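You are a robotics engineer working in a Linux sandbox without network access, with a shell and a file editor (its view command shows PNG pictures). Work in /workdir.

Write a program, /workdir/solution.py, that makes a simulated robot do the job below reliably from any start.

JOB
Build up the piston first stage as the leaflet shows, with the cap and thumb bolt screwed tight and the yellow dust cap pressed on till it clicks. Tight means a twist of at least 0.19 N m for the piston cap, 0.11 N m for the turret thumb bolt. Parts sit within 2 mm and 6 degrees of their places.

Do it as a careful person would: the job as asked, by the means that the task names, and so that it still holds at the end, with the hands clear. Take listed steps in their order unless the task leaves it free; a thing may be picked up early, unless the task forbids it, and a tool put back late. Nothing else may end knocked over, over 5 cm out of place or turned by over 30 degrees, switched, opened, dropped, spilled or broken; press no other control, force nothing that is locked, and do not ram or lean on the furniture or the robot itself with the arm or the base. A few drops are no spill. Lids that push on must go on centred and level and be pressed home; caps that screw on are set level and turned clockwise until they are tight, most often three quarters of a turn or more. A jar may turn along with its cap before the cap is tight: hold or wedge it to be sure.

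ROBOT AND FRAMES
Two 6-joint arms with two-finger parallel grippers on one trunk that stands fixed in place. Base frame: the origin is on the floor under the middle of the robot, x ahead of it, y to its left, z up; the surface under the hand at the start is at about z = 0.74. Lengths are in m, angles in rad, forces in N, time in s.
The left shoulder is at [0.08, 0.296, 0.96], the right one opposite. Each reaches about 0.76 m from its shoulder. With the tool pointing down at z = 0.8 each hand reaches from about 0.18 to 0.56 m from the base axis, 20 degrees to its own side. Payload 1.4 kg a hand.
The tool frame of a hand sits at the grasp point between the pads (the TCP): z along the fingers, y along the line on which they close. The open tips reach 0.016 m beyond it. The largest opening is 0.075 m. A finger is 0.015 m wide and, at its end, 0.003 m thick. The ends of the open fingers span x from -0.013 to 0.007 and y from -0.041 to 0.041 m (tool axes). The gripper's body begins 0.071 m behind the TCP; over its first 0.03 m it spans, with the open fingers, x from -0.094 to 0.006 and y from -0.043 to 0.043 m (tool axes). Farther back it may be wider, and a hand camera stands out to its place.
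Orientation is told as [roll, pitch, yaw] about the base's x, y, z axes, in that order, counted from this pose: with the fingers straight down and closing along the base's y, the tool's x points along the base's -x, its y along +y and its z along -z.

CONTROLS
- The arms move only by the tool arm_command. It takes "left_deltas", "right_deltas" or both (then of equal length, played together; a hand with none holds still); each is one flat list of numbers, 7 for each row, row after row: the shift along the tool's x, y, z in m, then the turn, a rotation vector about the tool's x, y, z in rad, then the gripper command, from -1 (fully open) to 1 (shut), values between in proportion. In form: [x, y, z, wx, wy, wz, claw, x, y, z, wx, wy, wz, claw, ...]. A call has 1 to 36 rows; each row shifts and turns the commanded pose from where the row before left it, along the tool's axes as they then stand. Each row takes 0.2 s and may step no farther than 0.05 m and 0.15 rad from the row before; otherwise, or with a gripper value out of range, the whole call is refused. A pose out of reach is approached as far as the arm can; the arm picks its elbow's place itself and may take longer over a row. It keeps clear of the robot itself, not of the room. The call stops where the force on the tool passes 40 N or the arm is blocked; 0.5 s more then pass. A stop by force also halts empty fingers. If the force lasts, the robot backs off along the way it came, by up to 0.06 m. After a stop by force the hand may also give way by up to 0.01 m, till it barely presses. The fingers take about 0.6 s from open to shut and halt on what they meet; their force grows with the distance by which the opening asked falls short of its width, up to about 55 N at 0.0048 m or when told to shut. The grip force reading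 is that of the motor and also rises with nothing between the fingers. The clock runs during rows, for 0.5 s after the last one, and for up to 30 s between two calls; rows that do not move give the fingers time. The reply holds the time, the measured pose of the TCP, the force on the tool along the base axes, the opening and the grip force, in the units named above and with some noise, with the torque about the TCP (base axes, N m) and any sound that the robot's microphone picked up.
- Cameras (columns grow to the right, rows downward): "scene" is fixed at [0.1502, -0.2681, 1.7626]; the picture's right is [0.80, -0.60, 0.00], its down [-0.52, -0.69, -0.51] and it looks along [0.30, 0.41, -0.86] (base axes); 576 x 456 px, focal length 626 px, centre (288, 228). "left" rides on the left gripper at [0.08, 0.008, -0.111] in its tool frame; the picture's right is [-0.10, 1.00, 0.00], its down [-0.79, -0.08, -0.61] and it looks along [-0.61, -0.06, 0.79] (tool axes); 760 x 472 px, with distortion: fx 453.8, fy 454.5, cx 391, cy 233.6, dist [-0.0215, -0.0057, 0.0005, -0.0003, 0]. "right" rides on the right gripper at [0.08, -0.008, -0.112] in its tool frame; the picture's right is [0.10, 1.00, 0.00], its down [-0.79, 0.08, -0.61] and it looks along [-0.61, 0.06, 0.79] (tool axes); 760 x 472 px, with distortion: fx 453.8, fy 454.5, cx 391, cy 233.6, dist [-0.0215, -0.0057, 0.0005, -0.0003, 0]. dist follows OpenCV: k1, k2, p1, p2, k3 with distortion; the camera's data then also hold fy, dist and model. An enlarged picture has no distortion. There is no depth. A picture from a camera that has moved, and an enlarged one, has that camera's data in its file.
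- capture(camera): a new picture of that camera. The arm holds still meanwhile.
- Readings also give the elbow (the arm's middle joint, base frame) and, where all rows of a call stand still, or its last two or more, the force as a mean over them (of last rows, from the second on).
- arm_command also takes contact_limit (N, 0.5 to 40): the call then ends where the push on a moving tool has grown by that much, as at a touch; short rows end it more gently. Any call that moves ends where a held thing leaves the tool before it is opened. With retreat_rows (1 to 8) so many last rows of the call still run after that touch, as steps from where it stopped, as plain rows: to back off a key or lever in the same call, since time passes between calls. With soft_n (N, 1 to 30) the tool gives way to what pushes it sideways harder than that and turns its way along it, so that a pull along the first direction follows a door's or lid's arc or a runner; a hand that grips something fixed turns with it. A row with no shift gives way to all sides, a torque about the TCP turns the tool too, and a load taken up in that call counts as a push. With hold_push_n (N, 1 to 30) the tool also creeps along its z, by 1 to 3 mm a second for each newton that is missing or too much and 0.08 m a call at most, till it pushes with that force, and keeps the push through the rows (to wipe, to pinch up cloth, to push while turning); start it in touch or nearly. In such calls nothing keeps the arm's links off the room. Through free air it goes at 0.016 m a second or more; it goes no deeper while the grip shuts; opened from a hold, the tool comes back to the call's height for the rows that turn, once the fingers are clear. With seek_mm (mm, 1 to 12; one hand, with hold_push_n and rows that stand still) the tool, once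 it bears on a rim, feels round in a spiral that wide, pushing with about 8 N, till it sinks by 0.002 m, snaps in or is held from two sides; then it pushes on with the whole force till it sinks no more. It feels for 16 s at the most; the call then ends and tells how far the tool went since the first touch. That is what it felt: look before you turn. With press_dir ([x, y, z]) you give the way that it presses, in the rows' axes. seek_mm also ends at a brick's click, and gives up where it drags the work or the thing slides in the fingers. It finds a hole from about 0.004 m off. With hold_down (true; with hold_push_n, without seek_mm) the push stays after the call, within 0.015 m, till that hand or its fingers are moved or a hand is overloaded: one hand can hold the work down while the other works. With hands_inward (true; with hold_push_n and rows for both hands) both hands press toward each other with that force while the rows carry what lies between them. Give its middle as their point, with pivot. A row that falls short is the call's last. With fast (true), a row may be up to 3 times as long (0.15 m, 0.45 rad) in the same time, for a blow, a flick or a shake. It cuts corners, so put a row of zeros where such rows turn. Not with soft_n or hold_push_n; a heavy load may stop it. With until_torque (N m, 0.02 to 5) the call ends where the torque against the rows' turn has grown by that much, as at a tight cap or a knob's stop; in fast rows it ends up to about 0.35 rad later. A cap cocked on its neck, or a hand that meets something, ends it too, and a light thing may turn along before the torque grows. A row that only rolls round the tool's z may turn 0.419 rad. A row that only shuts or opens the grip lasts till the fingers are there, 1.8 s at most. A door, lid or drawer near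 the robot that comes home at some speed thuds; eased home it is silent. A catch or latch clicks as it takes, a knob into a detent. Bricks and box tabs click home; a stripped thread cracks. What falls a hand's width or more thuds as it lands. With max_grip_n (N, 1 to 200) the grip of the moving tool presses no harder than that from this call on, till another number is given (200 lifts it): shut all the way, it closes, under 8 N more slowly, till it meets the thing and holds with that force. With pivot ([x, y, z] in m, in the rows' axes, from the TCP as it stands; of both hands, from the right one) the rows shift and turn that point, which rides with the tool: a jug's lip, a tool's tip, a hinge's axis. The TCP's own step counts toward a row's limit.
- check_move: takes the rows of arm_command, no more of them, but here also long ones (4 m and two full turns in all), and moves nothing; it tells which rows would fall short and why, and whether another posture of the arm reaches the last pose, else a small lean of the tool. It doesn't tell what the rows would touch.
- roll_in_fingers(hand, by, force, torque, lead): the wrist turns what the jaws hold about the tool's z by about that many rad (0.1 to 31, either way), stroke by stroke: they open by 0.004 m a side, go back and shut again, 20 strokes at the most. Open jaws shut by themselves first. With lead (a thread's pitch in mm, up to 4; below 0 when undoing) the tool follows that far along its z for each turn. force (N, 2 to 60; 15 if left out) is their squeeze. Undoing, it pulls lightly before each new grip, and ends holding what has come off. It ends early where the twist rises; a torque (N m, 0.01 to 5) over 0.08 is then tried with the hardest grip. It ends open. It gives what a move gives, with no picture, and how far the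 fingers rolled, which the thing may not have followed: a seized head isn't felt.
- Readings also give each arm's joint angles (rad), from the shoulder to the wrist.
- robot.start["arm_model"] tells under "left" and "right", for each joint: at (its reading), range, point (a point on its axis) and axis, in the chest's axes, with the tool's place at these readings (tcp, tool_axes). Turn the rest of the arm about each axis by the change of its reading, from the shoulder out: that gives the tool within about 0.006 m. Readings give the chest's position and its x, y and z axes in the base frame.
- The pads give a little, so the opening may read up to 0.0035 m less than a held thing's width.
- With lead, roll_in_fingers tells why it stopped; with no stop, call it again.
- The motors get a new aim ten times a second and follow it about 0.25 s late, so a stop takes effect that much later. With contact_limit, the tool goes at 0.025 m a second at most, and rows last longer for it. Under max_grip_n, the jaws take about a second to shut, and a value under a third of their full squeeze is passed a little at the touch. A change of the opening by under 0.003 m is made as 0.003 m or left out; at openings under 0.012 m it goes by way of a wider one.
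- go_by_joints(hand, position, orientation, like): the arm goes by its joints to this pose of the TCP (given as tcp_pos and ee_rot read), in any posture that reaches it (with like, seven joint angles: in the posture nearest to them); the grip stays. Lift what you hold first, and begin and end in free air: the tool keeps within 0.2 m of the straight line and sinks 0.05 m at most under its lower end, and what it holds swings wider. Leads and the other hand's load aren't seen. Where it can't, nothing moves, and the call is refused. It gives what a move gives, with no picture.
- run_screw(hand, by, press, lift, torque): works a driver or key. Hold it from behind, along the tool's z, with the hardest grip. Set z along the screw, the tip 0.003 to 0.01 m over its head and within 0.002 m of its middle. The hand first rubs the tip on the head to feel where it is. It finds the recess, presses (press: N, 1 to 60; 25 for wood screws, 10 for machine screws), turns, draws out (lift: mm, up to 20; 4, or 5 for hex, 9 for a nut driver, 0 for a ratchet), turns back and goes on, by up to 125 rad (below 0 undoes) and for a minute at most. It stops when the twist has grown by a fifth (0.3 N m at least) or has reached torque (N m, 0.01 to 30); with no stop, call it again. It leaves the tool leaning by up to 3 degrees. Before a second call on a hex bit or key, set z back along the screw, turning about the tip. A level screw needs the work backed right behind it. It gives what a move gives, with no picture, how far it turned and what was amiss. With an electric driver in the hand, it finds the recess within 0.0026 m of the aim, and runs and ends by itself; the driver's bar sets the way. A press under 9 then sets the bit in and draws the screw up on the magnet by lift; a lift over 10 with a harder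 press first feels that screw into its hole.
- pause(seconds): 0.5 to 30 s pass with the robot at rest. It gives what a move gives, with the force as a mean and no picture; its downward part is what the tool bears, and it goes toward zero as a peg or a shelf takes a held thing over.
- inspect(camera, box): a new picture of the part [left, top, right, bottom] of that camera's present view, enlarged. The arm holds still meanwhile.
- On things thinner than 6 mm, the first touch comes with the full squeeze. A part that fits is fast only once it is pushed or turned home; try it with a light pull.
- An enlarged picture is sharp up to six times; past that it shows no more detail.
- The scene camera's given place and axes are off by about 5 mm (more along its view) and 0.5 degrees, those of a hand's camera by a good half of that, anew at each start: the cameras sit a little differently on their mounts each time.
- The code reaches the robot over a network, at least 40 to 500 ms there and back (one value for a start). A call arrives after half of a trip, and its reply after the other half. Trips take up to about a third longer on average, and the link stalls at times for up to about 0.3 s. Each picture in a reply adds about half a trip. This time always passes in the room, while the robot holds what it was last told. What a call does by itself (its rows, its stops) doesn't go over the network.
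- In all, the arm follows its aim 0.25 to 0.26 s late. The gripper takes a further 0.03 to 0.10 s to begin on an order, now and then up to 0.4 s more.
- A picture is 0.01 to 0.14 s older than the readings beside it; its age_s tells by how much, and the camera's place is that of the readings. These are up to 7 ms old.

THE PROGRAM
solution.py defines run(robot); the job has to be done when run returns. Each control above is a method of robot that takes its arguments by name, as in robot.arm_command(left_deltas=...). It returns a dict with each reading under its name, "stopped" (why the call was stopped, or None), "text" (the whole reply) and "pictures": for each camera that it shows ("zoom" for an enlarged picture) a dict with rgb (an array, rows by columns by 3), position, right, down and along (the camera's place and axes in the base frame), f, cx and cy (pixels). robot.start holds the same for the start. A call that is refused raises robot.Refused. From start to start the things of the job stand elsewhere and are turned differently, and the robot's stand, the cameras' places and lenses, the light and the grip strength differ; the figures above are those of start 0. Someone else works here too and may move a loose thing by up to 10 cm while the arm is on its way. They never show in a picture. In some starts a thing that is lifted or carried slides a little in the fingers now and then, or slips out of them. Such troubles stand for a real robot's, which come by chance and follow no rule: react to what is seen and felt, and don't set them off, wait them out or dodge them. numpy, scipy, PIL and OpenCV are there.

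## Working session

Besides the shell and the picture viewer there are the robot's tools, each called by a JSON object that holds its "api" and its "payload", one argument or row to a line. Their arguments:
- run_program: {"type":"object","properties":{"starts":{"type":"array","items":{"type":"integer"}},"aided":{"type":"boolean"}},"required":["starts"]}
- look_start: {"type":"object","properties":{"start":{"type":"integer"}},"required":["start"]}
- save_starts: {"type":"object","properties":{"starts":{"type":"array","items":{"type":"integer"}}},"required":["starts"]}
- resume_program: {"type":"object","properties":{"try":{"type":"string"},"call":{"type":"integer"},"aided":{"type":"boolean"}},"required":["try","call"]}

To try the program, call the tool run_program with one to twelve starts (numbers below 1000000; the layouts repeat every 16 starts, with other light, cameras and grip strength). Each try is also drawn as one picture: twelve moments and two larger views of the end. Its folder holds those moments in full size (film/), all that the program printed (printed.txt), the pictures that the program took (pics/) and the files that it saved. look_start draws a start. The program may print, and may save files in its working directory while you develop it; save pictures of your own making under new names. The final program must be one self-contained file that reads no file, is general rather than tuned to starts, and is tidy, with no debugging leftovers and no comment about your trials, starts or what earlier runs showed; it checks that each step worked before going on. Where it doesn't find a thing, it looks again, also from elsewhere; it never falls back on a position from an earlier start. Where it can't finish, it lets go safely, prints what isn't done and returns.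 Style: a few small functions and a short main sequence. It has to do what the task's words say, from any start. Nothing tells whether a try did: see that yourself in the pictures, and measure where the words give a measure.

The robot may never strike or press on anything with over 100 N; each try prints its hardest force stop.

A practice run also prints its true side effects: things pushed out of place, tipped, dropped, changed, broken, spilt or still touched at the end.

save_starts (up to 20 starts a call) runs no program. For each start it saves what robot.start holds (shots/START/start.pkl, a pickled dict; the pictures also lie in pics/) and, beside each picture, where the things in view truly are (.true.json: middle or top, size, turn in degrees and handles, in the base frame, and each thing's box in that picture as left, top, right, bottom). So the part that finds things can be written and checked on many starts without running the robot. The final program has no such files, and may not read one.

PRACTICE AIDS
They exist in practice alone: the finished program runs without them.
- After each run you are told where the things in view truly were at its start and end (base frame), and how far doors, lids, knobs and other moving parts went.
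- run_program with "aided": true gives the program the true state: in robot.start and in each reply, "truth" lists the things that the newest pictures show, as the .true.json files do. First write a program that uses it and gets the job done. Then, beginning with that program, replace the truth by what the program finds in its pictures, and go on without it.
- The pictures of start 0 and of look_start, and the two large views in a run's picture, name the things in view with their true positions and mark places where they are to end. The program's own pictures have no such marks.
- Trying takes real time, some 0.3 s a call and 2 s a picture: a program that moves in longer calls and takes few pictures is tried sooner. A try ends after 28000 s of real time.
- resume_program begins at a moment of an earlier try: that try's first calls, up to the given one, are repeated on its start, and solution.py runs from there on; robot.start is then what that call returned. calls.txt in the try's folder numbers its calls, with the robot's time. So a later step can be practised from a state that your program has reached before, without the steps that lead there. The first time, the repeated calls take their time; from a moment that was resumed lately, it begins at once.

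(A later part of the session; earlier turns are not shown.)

```bash
cd /workdir; cat dev/src/e_cell.py dev/src/f_plan.py
```

```text
# ---------------------------------------------------------------- the work place

class Cell:
    """The robot, and what is known about the things round it."""

    def __init__(self, robot):
        self.scene, self.arms = Camera(robot, 'scene'), [Arm(robot, 'left', 1), Arm(robot, 'right', -1)]
        column = Turned((0, -200), (68, -200), (68, 120), (0, 120))
        self.trunk = [Thing(Block((-400, -450, 0), (170, 450, 874)), frame())]
        self.trunk += [Thing(column, arm.foot) for arm in self.arms]
        self.stack, self.loose, self.mistakes = list(BODY), {}, []

    def set_origin(self, point):
        """Puts the site frame's origin at this point of the frame used so far."""
        back = shift(-np.array(point))
        move(self.trunk, back)
        self.scene.mount = back @ self.scene.mount
        for arm in self.arms:
            arm.base = back @ arm.base

    def other(self, arm):
        return self.arms[arm is self.arms[0]]

    def is_placed(self, part):
        return any(thing.solid is part.solid for thing in self.stack)

    def knows(self, part):
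        return part in self.loose or self.is_placed(part)

    def look(self, eye, point, span):
        picture = eye.picture(np.array(point), span)
        return View(picture, eye.camera(), [arm.hand() for arm in self.arms])

    def things(self, but=None):
        return [thing for thing in (*self.stack, *FIXTURES, *self.loose.values()) if thing is not but]

    def room(self, poses, probes, but=None):
        """For each obstacle and each pose of a hand, how far apart they are. Loose parts get a wider berth."""
        points, radii = apply_each(poses, probes[:, :3]), probes[:, 3]
        gaps = [points[..., 2] + 0.011] + [thing.distance(points) for thing in (BOARD, LEAFLET, *self.trunk)]
        for thing in self.things(but):
            near = norm(points - thing.pose[:3, 3], axis=-1) < thing.solid.size + radii + 0.04
            gaps.append(np.ones(near.shape))
            gaps[-1][near] = thing.distance(points[near]) - 0.003 * (thing in self.loose.values())
        return (np.array(gaps) - radii).min(2)

    def elbow_room(self, arm, poses, probes):
        """For each pose of a hand, how far it is from the nearest obstacle, or its arm from the other one."""
        other = self.other(arm)
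        apart = norm(arm.skeleton(poses)[:, :, None] - other.skeleton(other.pose()[None]), axis=-1)
        between_hands = (other.hand().distance(apply_each(poses, probes[:, :3])) - probes[:, 3]).min(1)
        return np.min([*self.room(poses, probes), (apart - GIRTHS - GIRTHS[:, None]).min((1, 2)),
                       between_hands - 0.03], axis=0)


def strain(arm, poses):
    """A cost that grows toward the joints' limits."""
    spare = margin(arm.joints(poses))
    return np.where(spare > 0, np.exp(-np.abs(spare) / 0.1), np.inf)


def raised(arm, q, height):
    """Joint angles with the hand at that height at least: straight above if it gets there, else by the shoulder."""
    lift = max(height - arm.pose(q)[2, 3], 0)
    above = arm.joints(shift(lift * Z) @ arm.pose(q))
    if margin(above) > 0:
        return above
    return np.clip(q + lift / norm(forward(q)[:2, 3]) * np.array([0, -1, 0, 1, 0, 0]), *LIMITS)


def travel(cell, arm, goal):
    """Takes the hand to a pose by its joints, as low as the obstacles allow."""
    start, end, routes, probes = arm.q, arm.joints(goal), [], Gripper(arm.gap).probes(arm.load)
    if margin(end) < -0.03:
        raise NoWay(f'the {arm.name} arm cannot reach there')
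    for height in (-1, 0.06, 0.1, 0.14, 0.18, 0.22, 0.27, 0.33):
        corners = [start, raised(arm, start, height), raised(arm, end, height), end]
        path = np.vstack([np.linspace(a, b, 2 + int(rows_between(forward(a), forward(b), 0.03, 0.11)))[1:]
                          for a, b in zip(corners, corners[1:]) if np.abs(a - b).max() > 0.001] or [end])
        fine = np.vstack([path, (path[1:] + path[:-1]) / 2])
        room = cell.elbow_room(arm, np.array([arm.pose(q) for q in fine]), probes)
        routes.append((np.exp(-room / 0.006).sum() + 0.01 * len(path), room.min(), path))
    _, room, path = min(routes, key=lambda route: route[0])
    if room < min(*cell.elbow_room(arm, np.array([arm.pose(), goal]), probes), 0.002) - 0.002:
        raise NoWay(f'no free way for the {arm.name} arm')
    arm.follow([*path[:-1], (path[-1] * 3 + path[max(len(path) - 2, 0)]) / 4, path[-1]])


def parking(arm):
    return np.array([0.45 * arm.side, -0.15, 1.75, 1.35, 0, 0])


def park(cell, arm):
    """Takes an arm out of the way. Where it is hemmed in, the other one gives way, or it first goes straight up."""
    if np.abs(arm.q - parking(arm)).max() < 0.1:
        return
    for mover in (arm, cell.other(arm), arm):
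        with suppress(NoWay):
            travel(cell, mover, mover.pose(parking(mover)))
            if mover is arm:
                break
    else:
        arm.follow(np.linspace(arm.q, raised(arm, arm.q, arm.pose()[2, 3] + 0.04), 5))
        travel(cell, arm, arm.pose(parking(arm)))
    arm.jump(parking(arm))


def look_from(cell, arm, point, distance, heading, pitch):
    """Takes a camera to where it looks at a point, with the hand about so turned from the arm's line and so pitched."""
    bearing = np.arctan2(*(point - (arm.base @ arm.foot)[:3, 3])[1::-1])
    yaw, tilt, scale = np.mgrid[-1.6:1.61:0.2, -0.36:1.11:0.16, 0.85:1.2:0.15].reshape(3, -1)
    poses = np.tile(frame(), (len(yaw), 1, 1))
    poses[:, :3, :3] = Rotation.from_euler('yz', np.c_[-tilt, bearing + yaw]).as_matrix() @ DOWN
    ray = np.outer(scale * distance, rot(-0.45 * Y) @ Z) + arm.mount[:3, 3]
    poses[:, :3, 3] = point - np.einsum('nij,nj->ni', poses[:, :3, :3], ray)
    costs = strain(arm, poses) + (yaw - heading) ** 2 + 2 * (tilt - pitch) ** 2 + 4 * (scale - 1) ** 2
    best = np.flatnonzero(np.isfinite(costs))
    costs = costs[best] + np.exp((0.03 - cell.elbow_room(arm, poses[best], Gripper(OPEN).probes())) / 0.01)
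    for pose in poses[best[np.argsort(costs)[:30:3]]]:
        with suppress(NoWay):
            return travel(cell, arm, pose)
    raise NoWay(f'the {arm.name} camera cannot get to a view')


def calibrate(cell, arm):
    """Finds where the camera sits on the hand, and how the arm's readings differ from its true poses."""
    middle, seen = 0.05 * Z, 0
    for heading, pitch in ((0, 0.5), (-0.8, 0.2), (-0.4, 0.9), (0.5, 0.1), (0.9, 0.7), (0, 0.2), (0.4, 0.6)):
        look_from(cell, arm, middle, 0.27 if seen else 0.33, heading * arm.side, pitch)
        if not seen:
            view = cell.look(arm, arm.pose()[:3, 3], 0.07)
            fingers, view.hands = [arm.hand()], []
            motion, _ = search(Sight(view, fingers, [], freedom([0.012, 0.012, 0.02], 0, view.pose)), steps=7)
            view.pose = inv(motion) @ view.pose
            (motion,), (score,) = fit(10, Sight(view, fingers, [], freedom(0.004, 0.005)))
            if score < 0.55:
                continue
            arm.mount = inv(motion @ arm.pose()) @ view.pose
        view = cell.look(arm, middle, 0.16 if seen else 0.22)
        if register(view, BODY, [], *((0.02, 0.04) if seen else (0.055, 0.08))) > 0.3:
            arm.learn(view.pose, 0.08 * Z)
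            seen += 1
        if seen == 5:
            break
    if seen < 3:
        raise Trouble(f'the {arm.name} camera did not find the body')
    park(cell, arm)


def set_up(cell):
    """Finds the body and calibrates both arms on it."""
    cell.set_origin((0.455, 0, 0.751))
    view = View(cell.scene.lens, cell.scene.mount, [arm.hand() for arm in cell.arms])
    cell.set_origin(search(Sight(view, [*BODY, BOARD], [], freedom([0.16, 0.16, 0])))[0][:3, 3])
    for arm in cell.arms:
        arm.jump(parking(arm))
    for arm in cell.arms:
        calibrate(cell, arm)


# ---------------------------------------------------------------- parts and grasps

SPINS = np.array([turn(angle * Z) for angle in np.arange(0, 360, 15) * DEG])
VIVID = 120


class Part:
    """A loose part. All lengths are given in mm.

    levels: where along the axis of its place it first meets the stack, where it enters its fit, where it is let go,
    the highest at which it then counts as in place, and where it is home.
    grips: for each, its height on the part, the radius there, how far the finger tips reach beyond it, and a cost.
    tilts: the angles at which its axis may rest; it is put down at one of the first two.
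    hue: its colour, on a scale of 180, or None if it is white, black or bare steel.
    tone, grain: the range of its brightness against its surroundings, and that of its surface's grain.
    squeeze, weight: the force (N) with which it is held, and that with which it pulls the hand down.
    thread: in how many turns, of 1 mm each, it is home, and the twist (N m) that makes it tight.
    """

    def __init__(self, name, levels, grips, tilts, hue=None, tone=(0, 9), grain=(0, 9), squeeze=30, weight=0,
                 two_ended=False, thread=None, axis=frame()):
        self.name, self.solid, self.hue, self.looks = name, SHAPES[name], hue, np.transpose([tone, grain])
        self.squeeze, self.weight, self.two_ended, self.thread, self.axis = squeeze, weight, two_ended, thread, axis
        self.tilts, self.out, self.gap = np.array(tilts) * DEG, axis[:3, 2], 2 * self.solid.radius + 0.017
        self.clear, self.entry, self.free, self.rest, self.home = np.array(levels) * MM
        wide = self.solid.corners[self.solid.corners[:, 0] > 0.85 * self.solid.radius, 1]
        self.middle, self.bulk = self.solid.height / 2 * Z, (wide.min() + wide.max()) / 2 * Z
        self.flip, self.away = turn(np.pi * Y, self.middle), max(self.clear + 0.016 - self.free, 0.03) * self.out
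        grasps = [(shift(height * MM * Z) @ frame(rot(-lean * Y) @ DOWN)
                   @ shift(-MM * np.array([1 + 2.5 * np.sin(lean), 0, 15.5 - depth])), 2 * radius * MM, cost)
                  for height, radius, depth, cost in grips for lean in np.arange(-180, 180, 7.5) * DEG]
        grasps = [(grasp, width, cost) for grasp, width, cost in grasps
                  if Gripper(width + 0.002).distance(apply(inv(grasp), self.solid.rims)).min() > 0]
        self.grasps, self.widths, self.costs = map(np.array, zip(*grasps))

    def at(self, level):
        return self.axis @ shift(level * Z)

    def level(self, pose):
        return (pose - self.axis)[:3, 3] @ self.out

    def has_colour(self, pixels):
        """Whether enough of these pixels have the part's colour."""
        if not len(pixels):
            return False
        hue, saturation, _ = cv2.cvtColor(pixels[None], cv2.COLOR_RGB2HSV)[0].T.astype(int)
        if self.hue is None:
            return (saturation > VIVID).mean() < 0.3
        return ((saturation > VIVID) & (np.abs((hue - self.hue + 90) % 180 - 90) < 8)).mean() > 0.1


PARTS = [
    Part('seat', (86, 86, 80, 76.5, 58), [(13, 5.9, 4, 0), (15, 5.9, 2.7, 0.7)], (0, 90), tone=(0.75, 9),
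         grain=(0, 0.4), two_ended=True),
    Part('shim', (86, 86, 82, 80, 78), [(1.5, 14.55, 2.7, 0)], (0, 0, 25), hue=0, two_ended=True),
    Part('spring', (86, 86, 81.5, 83, 81), [(18, 13.5, 7, 0)], (0, 90), tone=(0.3, 9), grain=(0.8, 9), two_ended=True),
    Part('piston', (109, 86, 75, 76, 74), [(40, 16.45, 5, 0), (20, 5.9, 5, 0.3)], (0, 73, 180), hue=20, weight=0.6),
    Part('cap', (119, 119, 76, 75, 68.2), [(45, 21.4, 10, 0), (33, 21.4, 10, 0)], (0, 90), tone=(0.3, 9),
         grain=(0.13, 9), squeeze=45, weight=2.3, thread=(3.9, 0.19)),
    Part('washer', (150.3, 150.3, 132, 127.3, 125.3), [(1.5, 16.85, 2.7, 0)], (0, 0, 25), hue=110, two_ended=True),
    Part('turret', (150.3, 150.3, 129.5, 130.3, 128.3), [(13, 18.9, 6, 0)], (0, 90, 25), tone=(0.45, 9),
         grain=(0, 0.45), weight=1.6),
    Part('bolt', (150.3, 150.3, 144, 146.5, 138.3), [(19.5, 12.55, 4, 0)], (0, 90, 51, 180), tone=(0, 0.55),
         grain=(0, 0.6), weight=0.4, thread=(5.9, 0.11)),
    Part('dust', (52.7, 52.7, 42, 45.5, 38.8), [(13, 14.2, 5, 0)], (0, 90, 25, 180), hue=24, squeeze=20, axis=INLET),
]
SEAT, SPRING, CAP, DUST = (part for part in PARTS if part.name in ('seat', 'spring', 'cap', 'dust'))


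def holds(cell, arm, part, grasps, pose, away=0.04 * Z):
    """For each spin about the axis of the part at a pose, and each of these grasps: the hand's pose and a cost.

    The hand comes down to that far away from the pose, and from there straight up to it.
    """
    poses = pose @ SPINS[:, None] @ grasps
    costs = strain(arm, poses) + strain(arm, shift(away) @ poses) + 0.6 * (1 + poses[..., 2, 2])
    probes = Gripper(part.gap).probes()
    costs[(poses[..., 2, :3] @ probes[:, :3].T + poses[..., 2, 3:] - probes[:, 3]).min(-1) < -0.012] = np.inf
    for offset in (0 * Z, away, away + 0.02 * Z, away + 0.04 * Z)[:2 if away[2] > 0.01 else 4]:
        left = np.isfinite(costs)
        room = cell.room(shift(offset) @ poses[left], probes, but=cell.loose.get(part))
        costs[left] += np.where(room > -0.007, np.exp(-room / 0.003) + 3 * (room < -0.0005), np.inf).sum(0)
    return poses, costs


def best_hold(cell, arm, part, grasp, pose, away=0.04 * Z):
    """The hand's pose, seen from the part, with the spin that suits this pose of the part best."""
    poses, costs = holds(cell, arm, part, grasp, pose, away)
    if np.isinf(costs.min()):
        raise NoWay(f'the {arm.name} hand has no room with the {part.name}')
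    return inv(pose) @ poses[costs.argmin(), 0]


def resting(part, tilt, heading, spot, centre=None):
    """The pose of the part, so tilted toward a heading, with its middle or another centre lowered over a spot."""
    centre = part.middle if centre is None else centre
    pose = frame(rot(heading * Z) @ rot(tilt * Y), (*spot[:2], 0)) @ shift(-centre)
    rims = Thing(part.solid, pose).rims()
    ground = np.full(len(rims), -0.011)
    for thing in (BOARD, PLATE, *FIXTURES):
        under = thing.distance(rims * [1, 1, 0] + (thing.solid.height - MM) * Z) < 0
        ground[under] = np.maximum(ground[under], thing.solid.height)
    return shift((ground - rims[:, 2]).max() * Z) @ pose


def rests(cell, part):
    """The ways in which the part can be put down on the most open spots of the board."""
    grid = np.mgrid[-0.125:0.07:0.01, -0.24:0.241:0.01, 0.002:0.003].reshape(3, -1).T
    room = np.min([np.minimum(thing.distance(grid), thing.distance(grid + 0.04 * Z))
                   for thing in cell.things(but=cell.loose.get(part))] + [inland(grid) + 0.01], axis=0)
    spots = []
    while room.max() > part.solid.size / 2 + 0.004 and len(spots) < 5:
        spots.append(grid[room.argmax()])
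        room[norm(grid - spots[-1], axis=1) < 0.1] = 0
    return [(tilt, heading, spot) for spot in spots for tilt in set(part.tilts[:2])
            for heading in np.arange(0, 360 if tilt else 1, 45) * DEG]


def inland(points):
    """How far within the board's edge points are."""
    return np.minimum(points - BOARD.solid.low, BOARD.solid.high - points)[..., :2].min(-1)


@dataclass
class Transfer:
    """One arm takes the part by a grasp and brings it to a pose on the board, or to its place if that is None."""
    cost: float
    arm: Arm
    grasp: int
    source: np.ndarray
    target: np.ndarray


def plan(cell, part, shunned, direct):
    """The first transfer of the cheapest way to the part's place, with up to two rests on the board.

    shunned holds an extra cost for each arm and grasp.
    """
    def table(pose, *away):
        return np.array([holds(cell, arm, part, part.grasps, pose, *away)[1].min(0) + part.costs for arm in cell.arms])

    def best(costs, target):
        end, arm, grasp = np.unravel_index(costs.argmin(), costs.shape)
        return Transfer(costs.min(), cell.arms[arm], grasp, ends[end], target)

    pose = cell.loose[part].pose
    ends = [pose, pose @ part.flip][:1 + part.two_ended]
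    start = np.array([table(end) + 0.1 * (end[2, 2] < -0.5) for end in ends]) + shunned
    goal = table(part.at(part.free), part.away)
    options = [best(start + goal + (0 if direct else np.inf), None)]
    if options[0].cost > 1.5:
        stops = rests(cell, part)
        tables = np.array([table(resting(part, *stop)) for stop in stops]) + 0.6
        last = (tables + goal).min((1, 2))
        onward = np.minimum(last, ((tables[:, None] + tables).min((2, 3)) + last).min(1))
        for (tilt, heading, spot), costs, rest in zip(stops, tables, onward):
            options.append(best(start + costs + rest, resting(part, tilt, heading, spot)))
            if tilt and pose[2, 2] < -0.5:
                early = resting(part, tilt + 22 * DEG, heading, spot)
                options.append(best(start + table(early) + rest + 1.5, early))
    choice = min(options, key=lambda option: option.cost)
    if np.isinf(choice.cost):
        del cell.loose[part]
        raise Trouble(f'no way to take hold of the {part.name}')
    return choice
```

```bash
cd /workdir; cat dev/src/g_find.py dev/src/h_work.py
```

```text
# ---------------------------------------------------------------- finding the loose parts

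STATIONS = [(0, 0.24, -0.7, 0.15), (-0.06, 0.24, -1.3, 0.15), (-0.13, 0.17, 0.6, -0.25), (-0.06, 0.24, -0.7, 0.15),
            (0, 0.24, 0.6, 0.15), (-0.13, 0.24, 0.6, 0.15), (-0.06, 0.03, -1.3, 0.15), (-0.19, 0.03, -0.7, -0.25)]
SURE, LIKELY = 0.36, 0.2


def guesses(part, view, point):
    """The poses in which the part may rest with its bulk on the line of sight to a point."""
    ray, poses = point - view.pose[:3, 3], {}
    for tilt in set(part.tilts):
        step = min(0.01 / part.solid.height, 0.35) / max(np.sin(tilt), 0.01)
        for heading in np.arange(0, np.pi if part.two_ended and tilt > 1 else 2 * np.pi, step):
            for height in (-0.005, 0.015, 0.035):
                pose = resting(part, tilt, heading, point + ray * (height - point[2]) / ray[2], part.bulk)
                bulk = apply(pose, part.bulk)
                pose = shift(point + ray * (bulk - point)[2] / ray[2] - bulk) @ pose
                poses[tilt, heading, round(bulk[2] / 0.006)] = pose
    return list(poses.values())


def doubt(view, part, thing):
    """What speaks against a thing being the part: edges round it, or another colour or surface."""
    core, band, gap = view.regions(thing)
    if not (band.any() and part.has_colour(view.rgb[core])):
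        return 1
    surface = view.surface(core, band, gap)
    return view.clutter(band) + np.abs(surface - np.clip(surface, *part.looks)).sum()


def in_view(view, thing):
    return view.sees(thing.rims(), BODY).mean()


def refine(view, part, pose, others, share):
    """Fits the pose of a loose part to a view that should show that share of it. Gives a score and the pose."""
    tilt, thing = 0.003 if abs(pose[2, 2]) > 0.995 else 0.02, Thing(part.solid, pose)
    slack = freedom([0.004, 0.004, 0.002], [tilt, tilt, 0.2])
    for width in (7, 3):
        (motion,), (score,) = fit(width, Sight(view, [thing], others, slack))
        move([thing], motion)
    sunk = -min(other.distance(thing.rims()).min() for other in (BOARD, LEAFLET, *others))
    score -= doubt(view, part, thing) + max(share - in_view(view, thing), 0) + 30 * max(sunk - 0.005, 0)
    return score + 0.12 * (part is SPRING), thing.pose


def recognise(view, part, poses, others, reach, share=0.8):
    """The best fit of the part to a view, from these poses or up to that far beside them. The first is always tried."""
    sights = (Sight(view, [Thing(part.solid, pose)], others, freedom([reach, reach, 0.004])) for pose in poses)
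    motions, scores = zip(*(search(sight, steps=10) for sight in sights))
    chosen = []
    for k in np.argsort(scores)[::-1]:
        if len(chosen) < 5 and sum(poses[k][:3, 2] @ poses[j][:3, 2] > 0.7 for j in chosen) < 3:
            chosen.append(k)
    fits = {k: refine(view, part, motions[k] @ poses[k], others, share) for k in {0, *chosen}}
    score, pose = fits[max(fits, key=lambda k: fits[k][0] + 2 * scores[k])]
    ways = [unit((pose - view.pose)[:3, 3] * [1, 1, 0]), pose[:3, 2]][:1 if abs(pose[2, 2]) > 0.7 else 2]
    nudged = [refine(view, part, shift(step * way) @ pose, others, share)
              for way in ways for step in (-0.0035, 0.0035) if score > 0.05]
    return max([(score, pose), *nudged], key=lambda found: found[0])


def disc(radius):
    return cv2.getStructuringElement(cv2.MORPH_ELLIPSE, (2 * radius + 1,) * 2)


class Overview:
    """A wide view, laid flat on the board in cells of 2 mm, and the cells in which something stands."""

    PLACES = np.moveaxis(np.mgrid[-290:150:2, -420:480:2, 0:1][..., 0], 0, -1) * MM

    def __init__(self, view, platform):
        self.view, self.where = view, view.pixels(self.PLACES).astype(np.float32)
        self.rgb = self.flat(cv2.GaussianBlur(view.rgb, (0, 0), 0.9))
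        self.vivid = cv2.cvtColor(self.rgb, cv2.COLOR_RGB2HSV)[..., 1] > VIVID
        above_palm, rays = np.ones(view.size[::-1], np.uint8), view.pose[:3, 3] - self.PLACES
        above_palm[int(0.86 * view.size[1]):] = 0
        fingers = [apply(hand.pose, hand.solid.finger(side)) for hand in view.hands for side in (1, -1)]
        self.shown = (cv2.erode(self.flat(above_palm), disc(2)) > 0) & ~self.covered(fingers, 3)
        self.shown &= (norm(rays, axis=-1) < 0.5) & (platform.distance(self.PLACES + rays * 0.1 / rays[..., 2:]) > 0)
        edges = 0
        for axis, run in enumerate(((1, 35), (35, 1))):
            slope = norm(np.gradient(16 * np.sqrt(self.rgb + 8.0), axis=axis), axis=2) * self.shown
            lines = cv2.morphologyEx(cv2.dilate(slope, disc(1)), cv2.MORPH_OPEN, np.ones(run, np.uint8))
            edges = np.hypot(edges, np.maximum(slope - 1.5 * lines, 0))
        self.edges = edges > 5

    def flat(self, picture):
        return cv2.remap(picture, self.where, None, cv2.INTER_LINEAR)

    def covered(self, hulls, spare):
        """The cells behind the hulls of these sets of points, and so many round them."""
        mask = np.max([self.view.silhouette(points) for points in hulls], axis=0)
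        return cv2.dilate(self.flat(mask), disc(spare)) > 0

    def blobs(self, things):
        """For each cell, how deep (m) it lies within something that is none of these things."""
        known = self.covered([thing.rims() for thing in things], 3)
        known |= self.covered([thing.rims() for thing in FIXTURES], 2) & ~self.vivid
        mask = cv2.morphologyEx(np.uint8((self.edges | self.vivid) & self.shown & ~known), cv2.MORPH_CLOSE, disc(3))
        return cv2.distanceTransform(np.uint8(binary_fill_holes(mask)), cv2.DIST_L2, 3) * 0.002


def identify(cell, view, point, parts):
    """Which of these parts the thing at a point is most like: how well it matches, its pose and the part."""
    fits = []
    for part in parts:
        score, pose = recognise(view, part, guesses(part, view, point), cell.things(), 0.02)
        mistakes = sum(wrong is part and norm(place - pose[:3, 3]) < 0.03 for wrong, place in cell.mistakes)
        fits.append((score - 0.12 * mistakes, pose, part))
    return max(fits, key=lambda found: found[0])


def look_over(cell, arm, middle, hunches):
    """Looks closer at each unknown thing in the hand's view. hunches holds the best fit yet of each missing part."""
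    overview, tried = Overview(cell.look(arm, middle, 1), cell.trunk[0]), 0
    while hunches:
        depths = overview.blobs([*cell.stack, *cell.loose.values()]) * (tried == 0)
        depth, point = depths.max(), Overview.PLACES[np.unravel_index(depths.argmax(), depths.shape)]
        if depth < 0.0065:
            break
        distances = norm(Overview.PLACES - point, axis=-1)
        tried = tried + (distances < depth + 0.012)
        parts = [part for part in hunches if 0.6 * part.solid.radius < depth < 2 * part.solid.radius + 0.008
                 and part.has_colour(overview.rgb[distances < 0.014])]
        if parts:
            score, pose, part = identify(cell, cell.look(arm, point, 0.06 + 2.5 * depth), point, parts)
            hunches[part] = max(hunches[part], (score, pose), key=lambda found: found[0])
            if score > SURE:
                cell.loose[part] = Thing(part.solid, hunches.pop(part)[1])


def survey(cell, parts):
    """Looks over the board and the table round it, from one station after another, till these parts are found."""
    hunches = dict.fromkeys(parts, (0, None))
    for (x, y, heading, pitch), arm in product(STATIONS, cell.arms):
        if hunches:
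            with suppress(Trouble):
                middle = np.array([x, y * arm.side, 0])
                if y < 0.1 or cell.other(arm).pose()[1, 3] * arm.side > -0.1:
                    park(cell, cell.other(arm))
                look_from(cell, arm, middle, 0.33, heading * arm.side, pitch)
                look_over(cell, arm, middle, hunches)
    cell.loose.update({part: Thing(part.solid, pose) for part, (score, pose) in hunches.items() if score > LIKELY})


# ---------------------------------------------------------------- taking and placing

def onto(pose, target):
    """The least motion that lays a pose's origin and axis on the target's."""
    return shift((target - pose)[:3, 3]) @ turn(swing(pose[:3, 2], target[:3, 2]), pose[:3, 3])


def recheck(cell, arm, part, reach):
    """Looks whether a loose part lies about as it is thought to, and corrects its pose."""
    thing = cell.loose[part]
    middle, axis = apply(thing.pose, part.middle), thing.pose[:3, 2]
    view = cell.look(arm, middle, max(1.3 * part.solid.size + 2.5 * reach, 0.06))
    poses = [thing.pose] + (guesses(part, view, middle) if reach > 0.01 else [])
    score, pose = recognise(view, part, poses, cell.things(but=thing), reach, min(in_view(view, thing), 0.8))
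    if score < LIKELY:
        cell.mistakes.append((part, cell.loose.pop(part).pose[:3, 3]))
        raise Trouble(f'the {part.name} is not where it was')
    if part.two_ended and pose[:3, 2] @ axis < 0:
        pose = pose @ part.flip
    move([thing], onto(thing.pose, pose))
    if pose[:3, 2] @ axis < np.cos(15 * DEG):
        raise Trouble(f'the {part.name} lies at another angle')


def pick(cell, part, transfer):
    arm, thing = transfer.arm, cell.loose[part]
    thing.pose = transfer.source
    hold = best_hold(cell, arm, part, part.grasps[transfer.grasp], thing.pose)
    closing = (thing.pose @ hold)[:3, 1]
    up = unit(Z - closing * closing[2])
    park(cell, cell.other(arm))
    arm.grip(part.gap)
    travel(cell, arm, shift(0.04 * up) @ thing.pose @ hold)
    recheck(cell, arm, part, 0.016)
    arm.settle(shift(0.014 * up) @ thing.pose @ hold, -up, 0.002)
    recheck(cell, arm, part, 0.005)
    if norm(np.cross((thing.pose @ hold - arm.pose())[:3, 3], up)) > 0.0015:
        arm.settle(shift(0.014 * up) @ thing.pose @ hold, -up, 0.001)
    arm.creep((thing.pose @ hold - arm.pose())[:3, 3] @ up * up, 0.002)
    arm.grip(0, part.squeeze)
    if not -0.004 < arm.gap - part.widths[transfer.grasp] < 0.003:
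        let_go(arm, part, up)
        raise Trouble(f'the fingers missed the {part.name}')
    arm.part, arm.load = part, Thing(part.solid, inv(hold))
    del cell.loose[part]
    arm.slide(shift(0.04 * Z) @ arm.pose())
    check_held(arm, part)


def check_held(arm, part):
    if arm.gap < part.widths.min() - 0.005:
        raise Trouble(f'the {part.name} has slipped out')


def let_go(arm, part, way):
    """Opens the fingers and draws them back clear of the part."""
    arm.grip(part.gap)
    arm.part = arm.load = None
    with suppress(NoWay):
        arm.slide(shift(0.03 * way) @ arm.pose())


def set_down(cell, arm, part, target):
    goal = target @ best_hold(cell, arm, part, inv(arm.load.pose), target)
    travel(cell, arm, shift(0.03 * Z) @ goal)
    with suppress(Trouble):
        arm.settle(shift(0.01 * Z) @ goal, -Z, 0.003)
        arm.creep((goal[2, 3] - arm.pose()[2, 3] - 0.002) * Z)
    cell.loose[part] = Thing(part.solid, shift((goal - arm.pose())[2, 3] * Z) @ arm.pose() @ arm.load.pose)
    let_go(arm, part, Z)


def put_away(cell, arm):
    """Frees a hand after a mishap: what it still holds goes back on the board, nearby if that can be done."""
    part, pose = arm.part, arm.pose() @ arm.load.pose
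    if arm.gap < 0.005:
        let_go(arm, part, Z)
        if norm(pose[:2, 3]) < 0.08:
            check_place(cell, cell.other(arm), part)
        return
    with suppress(NoWay):
        if norm((inv(part.axis) @ pose)[:2, 3]) < 0.03:
            arm.slide(shift(max(part.clear + 0.015 - part.level(pose), 0) * part.out) @ arm.pose())
    with suppress(NoWay):
        park(cell, cell.other(arm))
    targets = [resting(part, *stop) for stop in rests(cell, part)]
    costs = [holds(cell, arm, part, inv(arm.load.pose), target)[1].min() + 2 * norm((target - pose)[:2, 3])
             for target in targets]
    for k in np.argsort(costs)[:8]:
        with suppress(NoWay):
            return set_down(cell, arm, part, targets[k])
    raise NoWay(f'the {part.name} cannot be put down')


def side_view(cell, arm, point, hiding):
    """A view of the stack round a point, with its camera's pose corrected by the stack."""
    for attempt in range(3):
        if attempt > 1:
            look_from(cell, arm, point, 0.3, -np.copysign(0.8, arm.q[5]), 0.3)
        view = cell.look(arm, point, 0.14)
        if register(view, cell.stack, hiding, 0.006 * (1 + attempt), 0.012) > 0.3:
            return view
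    raise Trouble(f'the {arm.name} camera does not see the body')


def fit_held(own, side, held, stack, tool, width):
    """Fits a held thing and both cameras to both views. Gives a score, the thing's pose in the hand's old place,
    and the motion of the hand."""
    of_load, of_hand, of_side = (np.kron(axis[:, None], rows) for axis, rows in zip((X, Y, Z), (
        freedom([0.001, 0.0003, 0.001], [0.005, 0.02, 0.005], tool), freedom(0.002, 0.005), freedom(0.001, 0.003))))
    motions, scores = fit(width, Sight(own, [held], stack, of_load), Sight(own, stack, [held], -of_hand),
                          Sight(side, [held], stack, of_load + of_hand - of_side), Sight(side, stack, [held], -of_side))
    return (scores[0] + scores[2]) / 2, motions[0] @ held.pose, inv(motions[1])


def watch(cell, arm, part, first=False):
    """The true pose of the part in this arm's hand, where it may have slid or swung, from both hands' views.

    Once the seat is in the bore too little of it may show, and then the arm's readings tell its pose.
    """
    check_held(arm, part)
    held = Thing(part.solid, arm.pose() @ arm.load.pose)
    point = apply(held.pose, -0.015 * Z)
    side, own = side_view(cell, cell.other(arm), point, [held]), cell.look(arm, point, 0.14)
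    side.hands, hand = own.hands, own.hands[cell.arms.index(arm)]
    if first:
        motion, _ = search(Sight(own, cell.stack, [held], freedom([0.005, 0.005, 0], 0, own.pose)))
        move([hand, own, held], inv(motion))
        move([hand, own, held], inv(fit(8, Sight(own, cell.stack, [held], freedom(0.002, 0.005)))[0][0]))
    best = fit_held(own, side, held, cell.stack, hand.pose, 4)
    for angle in (0, 0.12, -0.12, 0.25, -0.25):
        if best[0] > 0.42 and (angle or not first):
            break
        trial = Thing(part.solid, hand.pose @ turn(angle * Y, 0.012 * Z) @ arm.load.pose)
        slides = freedom([0.007, 0.0015, 0.007], 0, hand.pose)
        move([trial], search(*(Sight(view, [trial], cell.stack, slides) for view in (own, side)), steps=7)[0])
        other = fit_held(own, side, trial, cell.stack, hand.pose, 6)
        best = other if other[0] > best[0] + 0.02 + 0.2 * abs(angle) else best
    score, pose, motion = best
    if part is SEAT and score < 0.35 and part.level(held.pose) < part.entry - 0.002:
        return held.pose
    if score < 0.25:
        raise Trouble(f'the {part.name} is not seen in the fingers')
    arm.load.pose = inv(hand.pose) @ pose
    arm.learn(motion @ own.pose, pose[:3, 3])
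    return motion @ pose


def line_up(cell, arm, part, pose):
    """Brings the held part onto the axis of its place, just before its fit. Gives its pose there."""
    goal = part.at(part.entry + 0.003)
    for slack in (1, 1, 1.2, 1.5, 2):
        arm.settle(onto(pose, goal) @ arm.pose(), -part.out, 0.0006)
        pose = watch(cell, arm, part)
        off = inv(goal) @ pose
        if norm(off[:2, 3]) < 0.0008 * slack and abs(off[2, 3]) < 0.0025 and norm(off[:2, 2]) < 0.025 * slack:
            break
    return pose


def push_in(cell, arm, part, pose):
    """Moves the held part into its fit, first a little way. Gives its pose where it ends."""
    for level in sorted({max(part.entry - 0.006, part.free - 0.001), part.free - 0.001}, reverse=True):
        arm.creep((level - part.level(pose)) * part.out)
        pose = watch(cell, arm, part)
        if part.level(pose) > level + 0.004:
            break
    return pose


def insert(cell, arm, part):
    """Brings the held part into its place, as far as the level at which it is let go."""
    hold = best_hold(cell, arm, part, inv(arm.load.pose), part.at(part.free), part.away)
    travel(cell, arm, part.at(part.clear + 0.014) @ hold)
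    look_from(cell, cell.other(arm), part.at(part.clear)[:3, 3], 0.3, 0, 0.3)
    pose = watch(cell, arm, part, first=True)
    for _ in range(5):
        pose = push_in(cell, arm, part, line_up(cell, arm, part, pose))
        if part.level(pose) < min(part.free + 0.003, part.entry - 0.0015):
            return let_go(arm, part, part.out)
        arm.slide(shift((part.entry + 0.006 - part.level(pose)) * part.out) @ arm.pose(), 0.004)
        pose = watch(cell, arm, part)
    raise Trouble(f'the {part.name} does not go in')


def seen_at_place(cell, arm, part):
    """The level at which this arm's camera sees the part on the axis of its place; infinite if it does not."""
    view = side_view(cell, arm, part.at(part.free)[:3, 3], [Thing(part.solid, part.at(part.home))])
    thing, reach = Thing(part.solid, part.at((part.home + part.entry) / 2)), (part.entry - part.home) / 2 + 0.002
    move([thing], search(Sight(view, [thing], cell.stack, freedom([0, 0, reach], 0, part.axis)))[0])
    (motion,), (score,) = fit(4, Sight(view, [thing], cell.stack, freedom([0.0003, 0.0003, 0.002], 0.01, part.axis)))
    level = part.level(motion @ thing.pose)
    seen = score > (0.3 if level < part.rest else 0.4) and part.has_colour(view.rgb[view.silhouette(thing.rims()) > 0])
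    return level if seen else np.inf


def bore_is_filled(cell, arm):
    """The empty bore looks dark. The white seat lies too deep in it to be seen, but its wall mirrors the seat."""
    park(cell, cell.other(arm))
    look_from(cell, arm, 0.08 * Z, 0.28, 0, 0.45)
    view = side_view(cell, arm, 0.08 * Z, [])
    return view.surface(*view.regions(MOUTH))[0] > 0.36


def check_place(cell, arm, part):
    """Adds the part to the stack if it is seen down in its place. Seen stuck higher up, it is noted as loose."""
    cell.loose[part], level = Thing(part.solid, part.at(part.free)), np.inf
    for eye in (arm, cell.other(arm)):
        if level > part.rest:
            with suppress(Trouble):
                level = min(level, seen_at_place(cell, eye, part))
    del cell.loose[part]
    if part.rest < level < np.inf:
        cell.loose[part] = Thing(part.solid, part.at(level))
    elif bore_is_filled(cell, cell.other(arm)) if part is SEAT else level < part.rest:
        cell.stack.append(Thing(part.solid, part.at(level if part.thread or part is DUST else part.home)))
```

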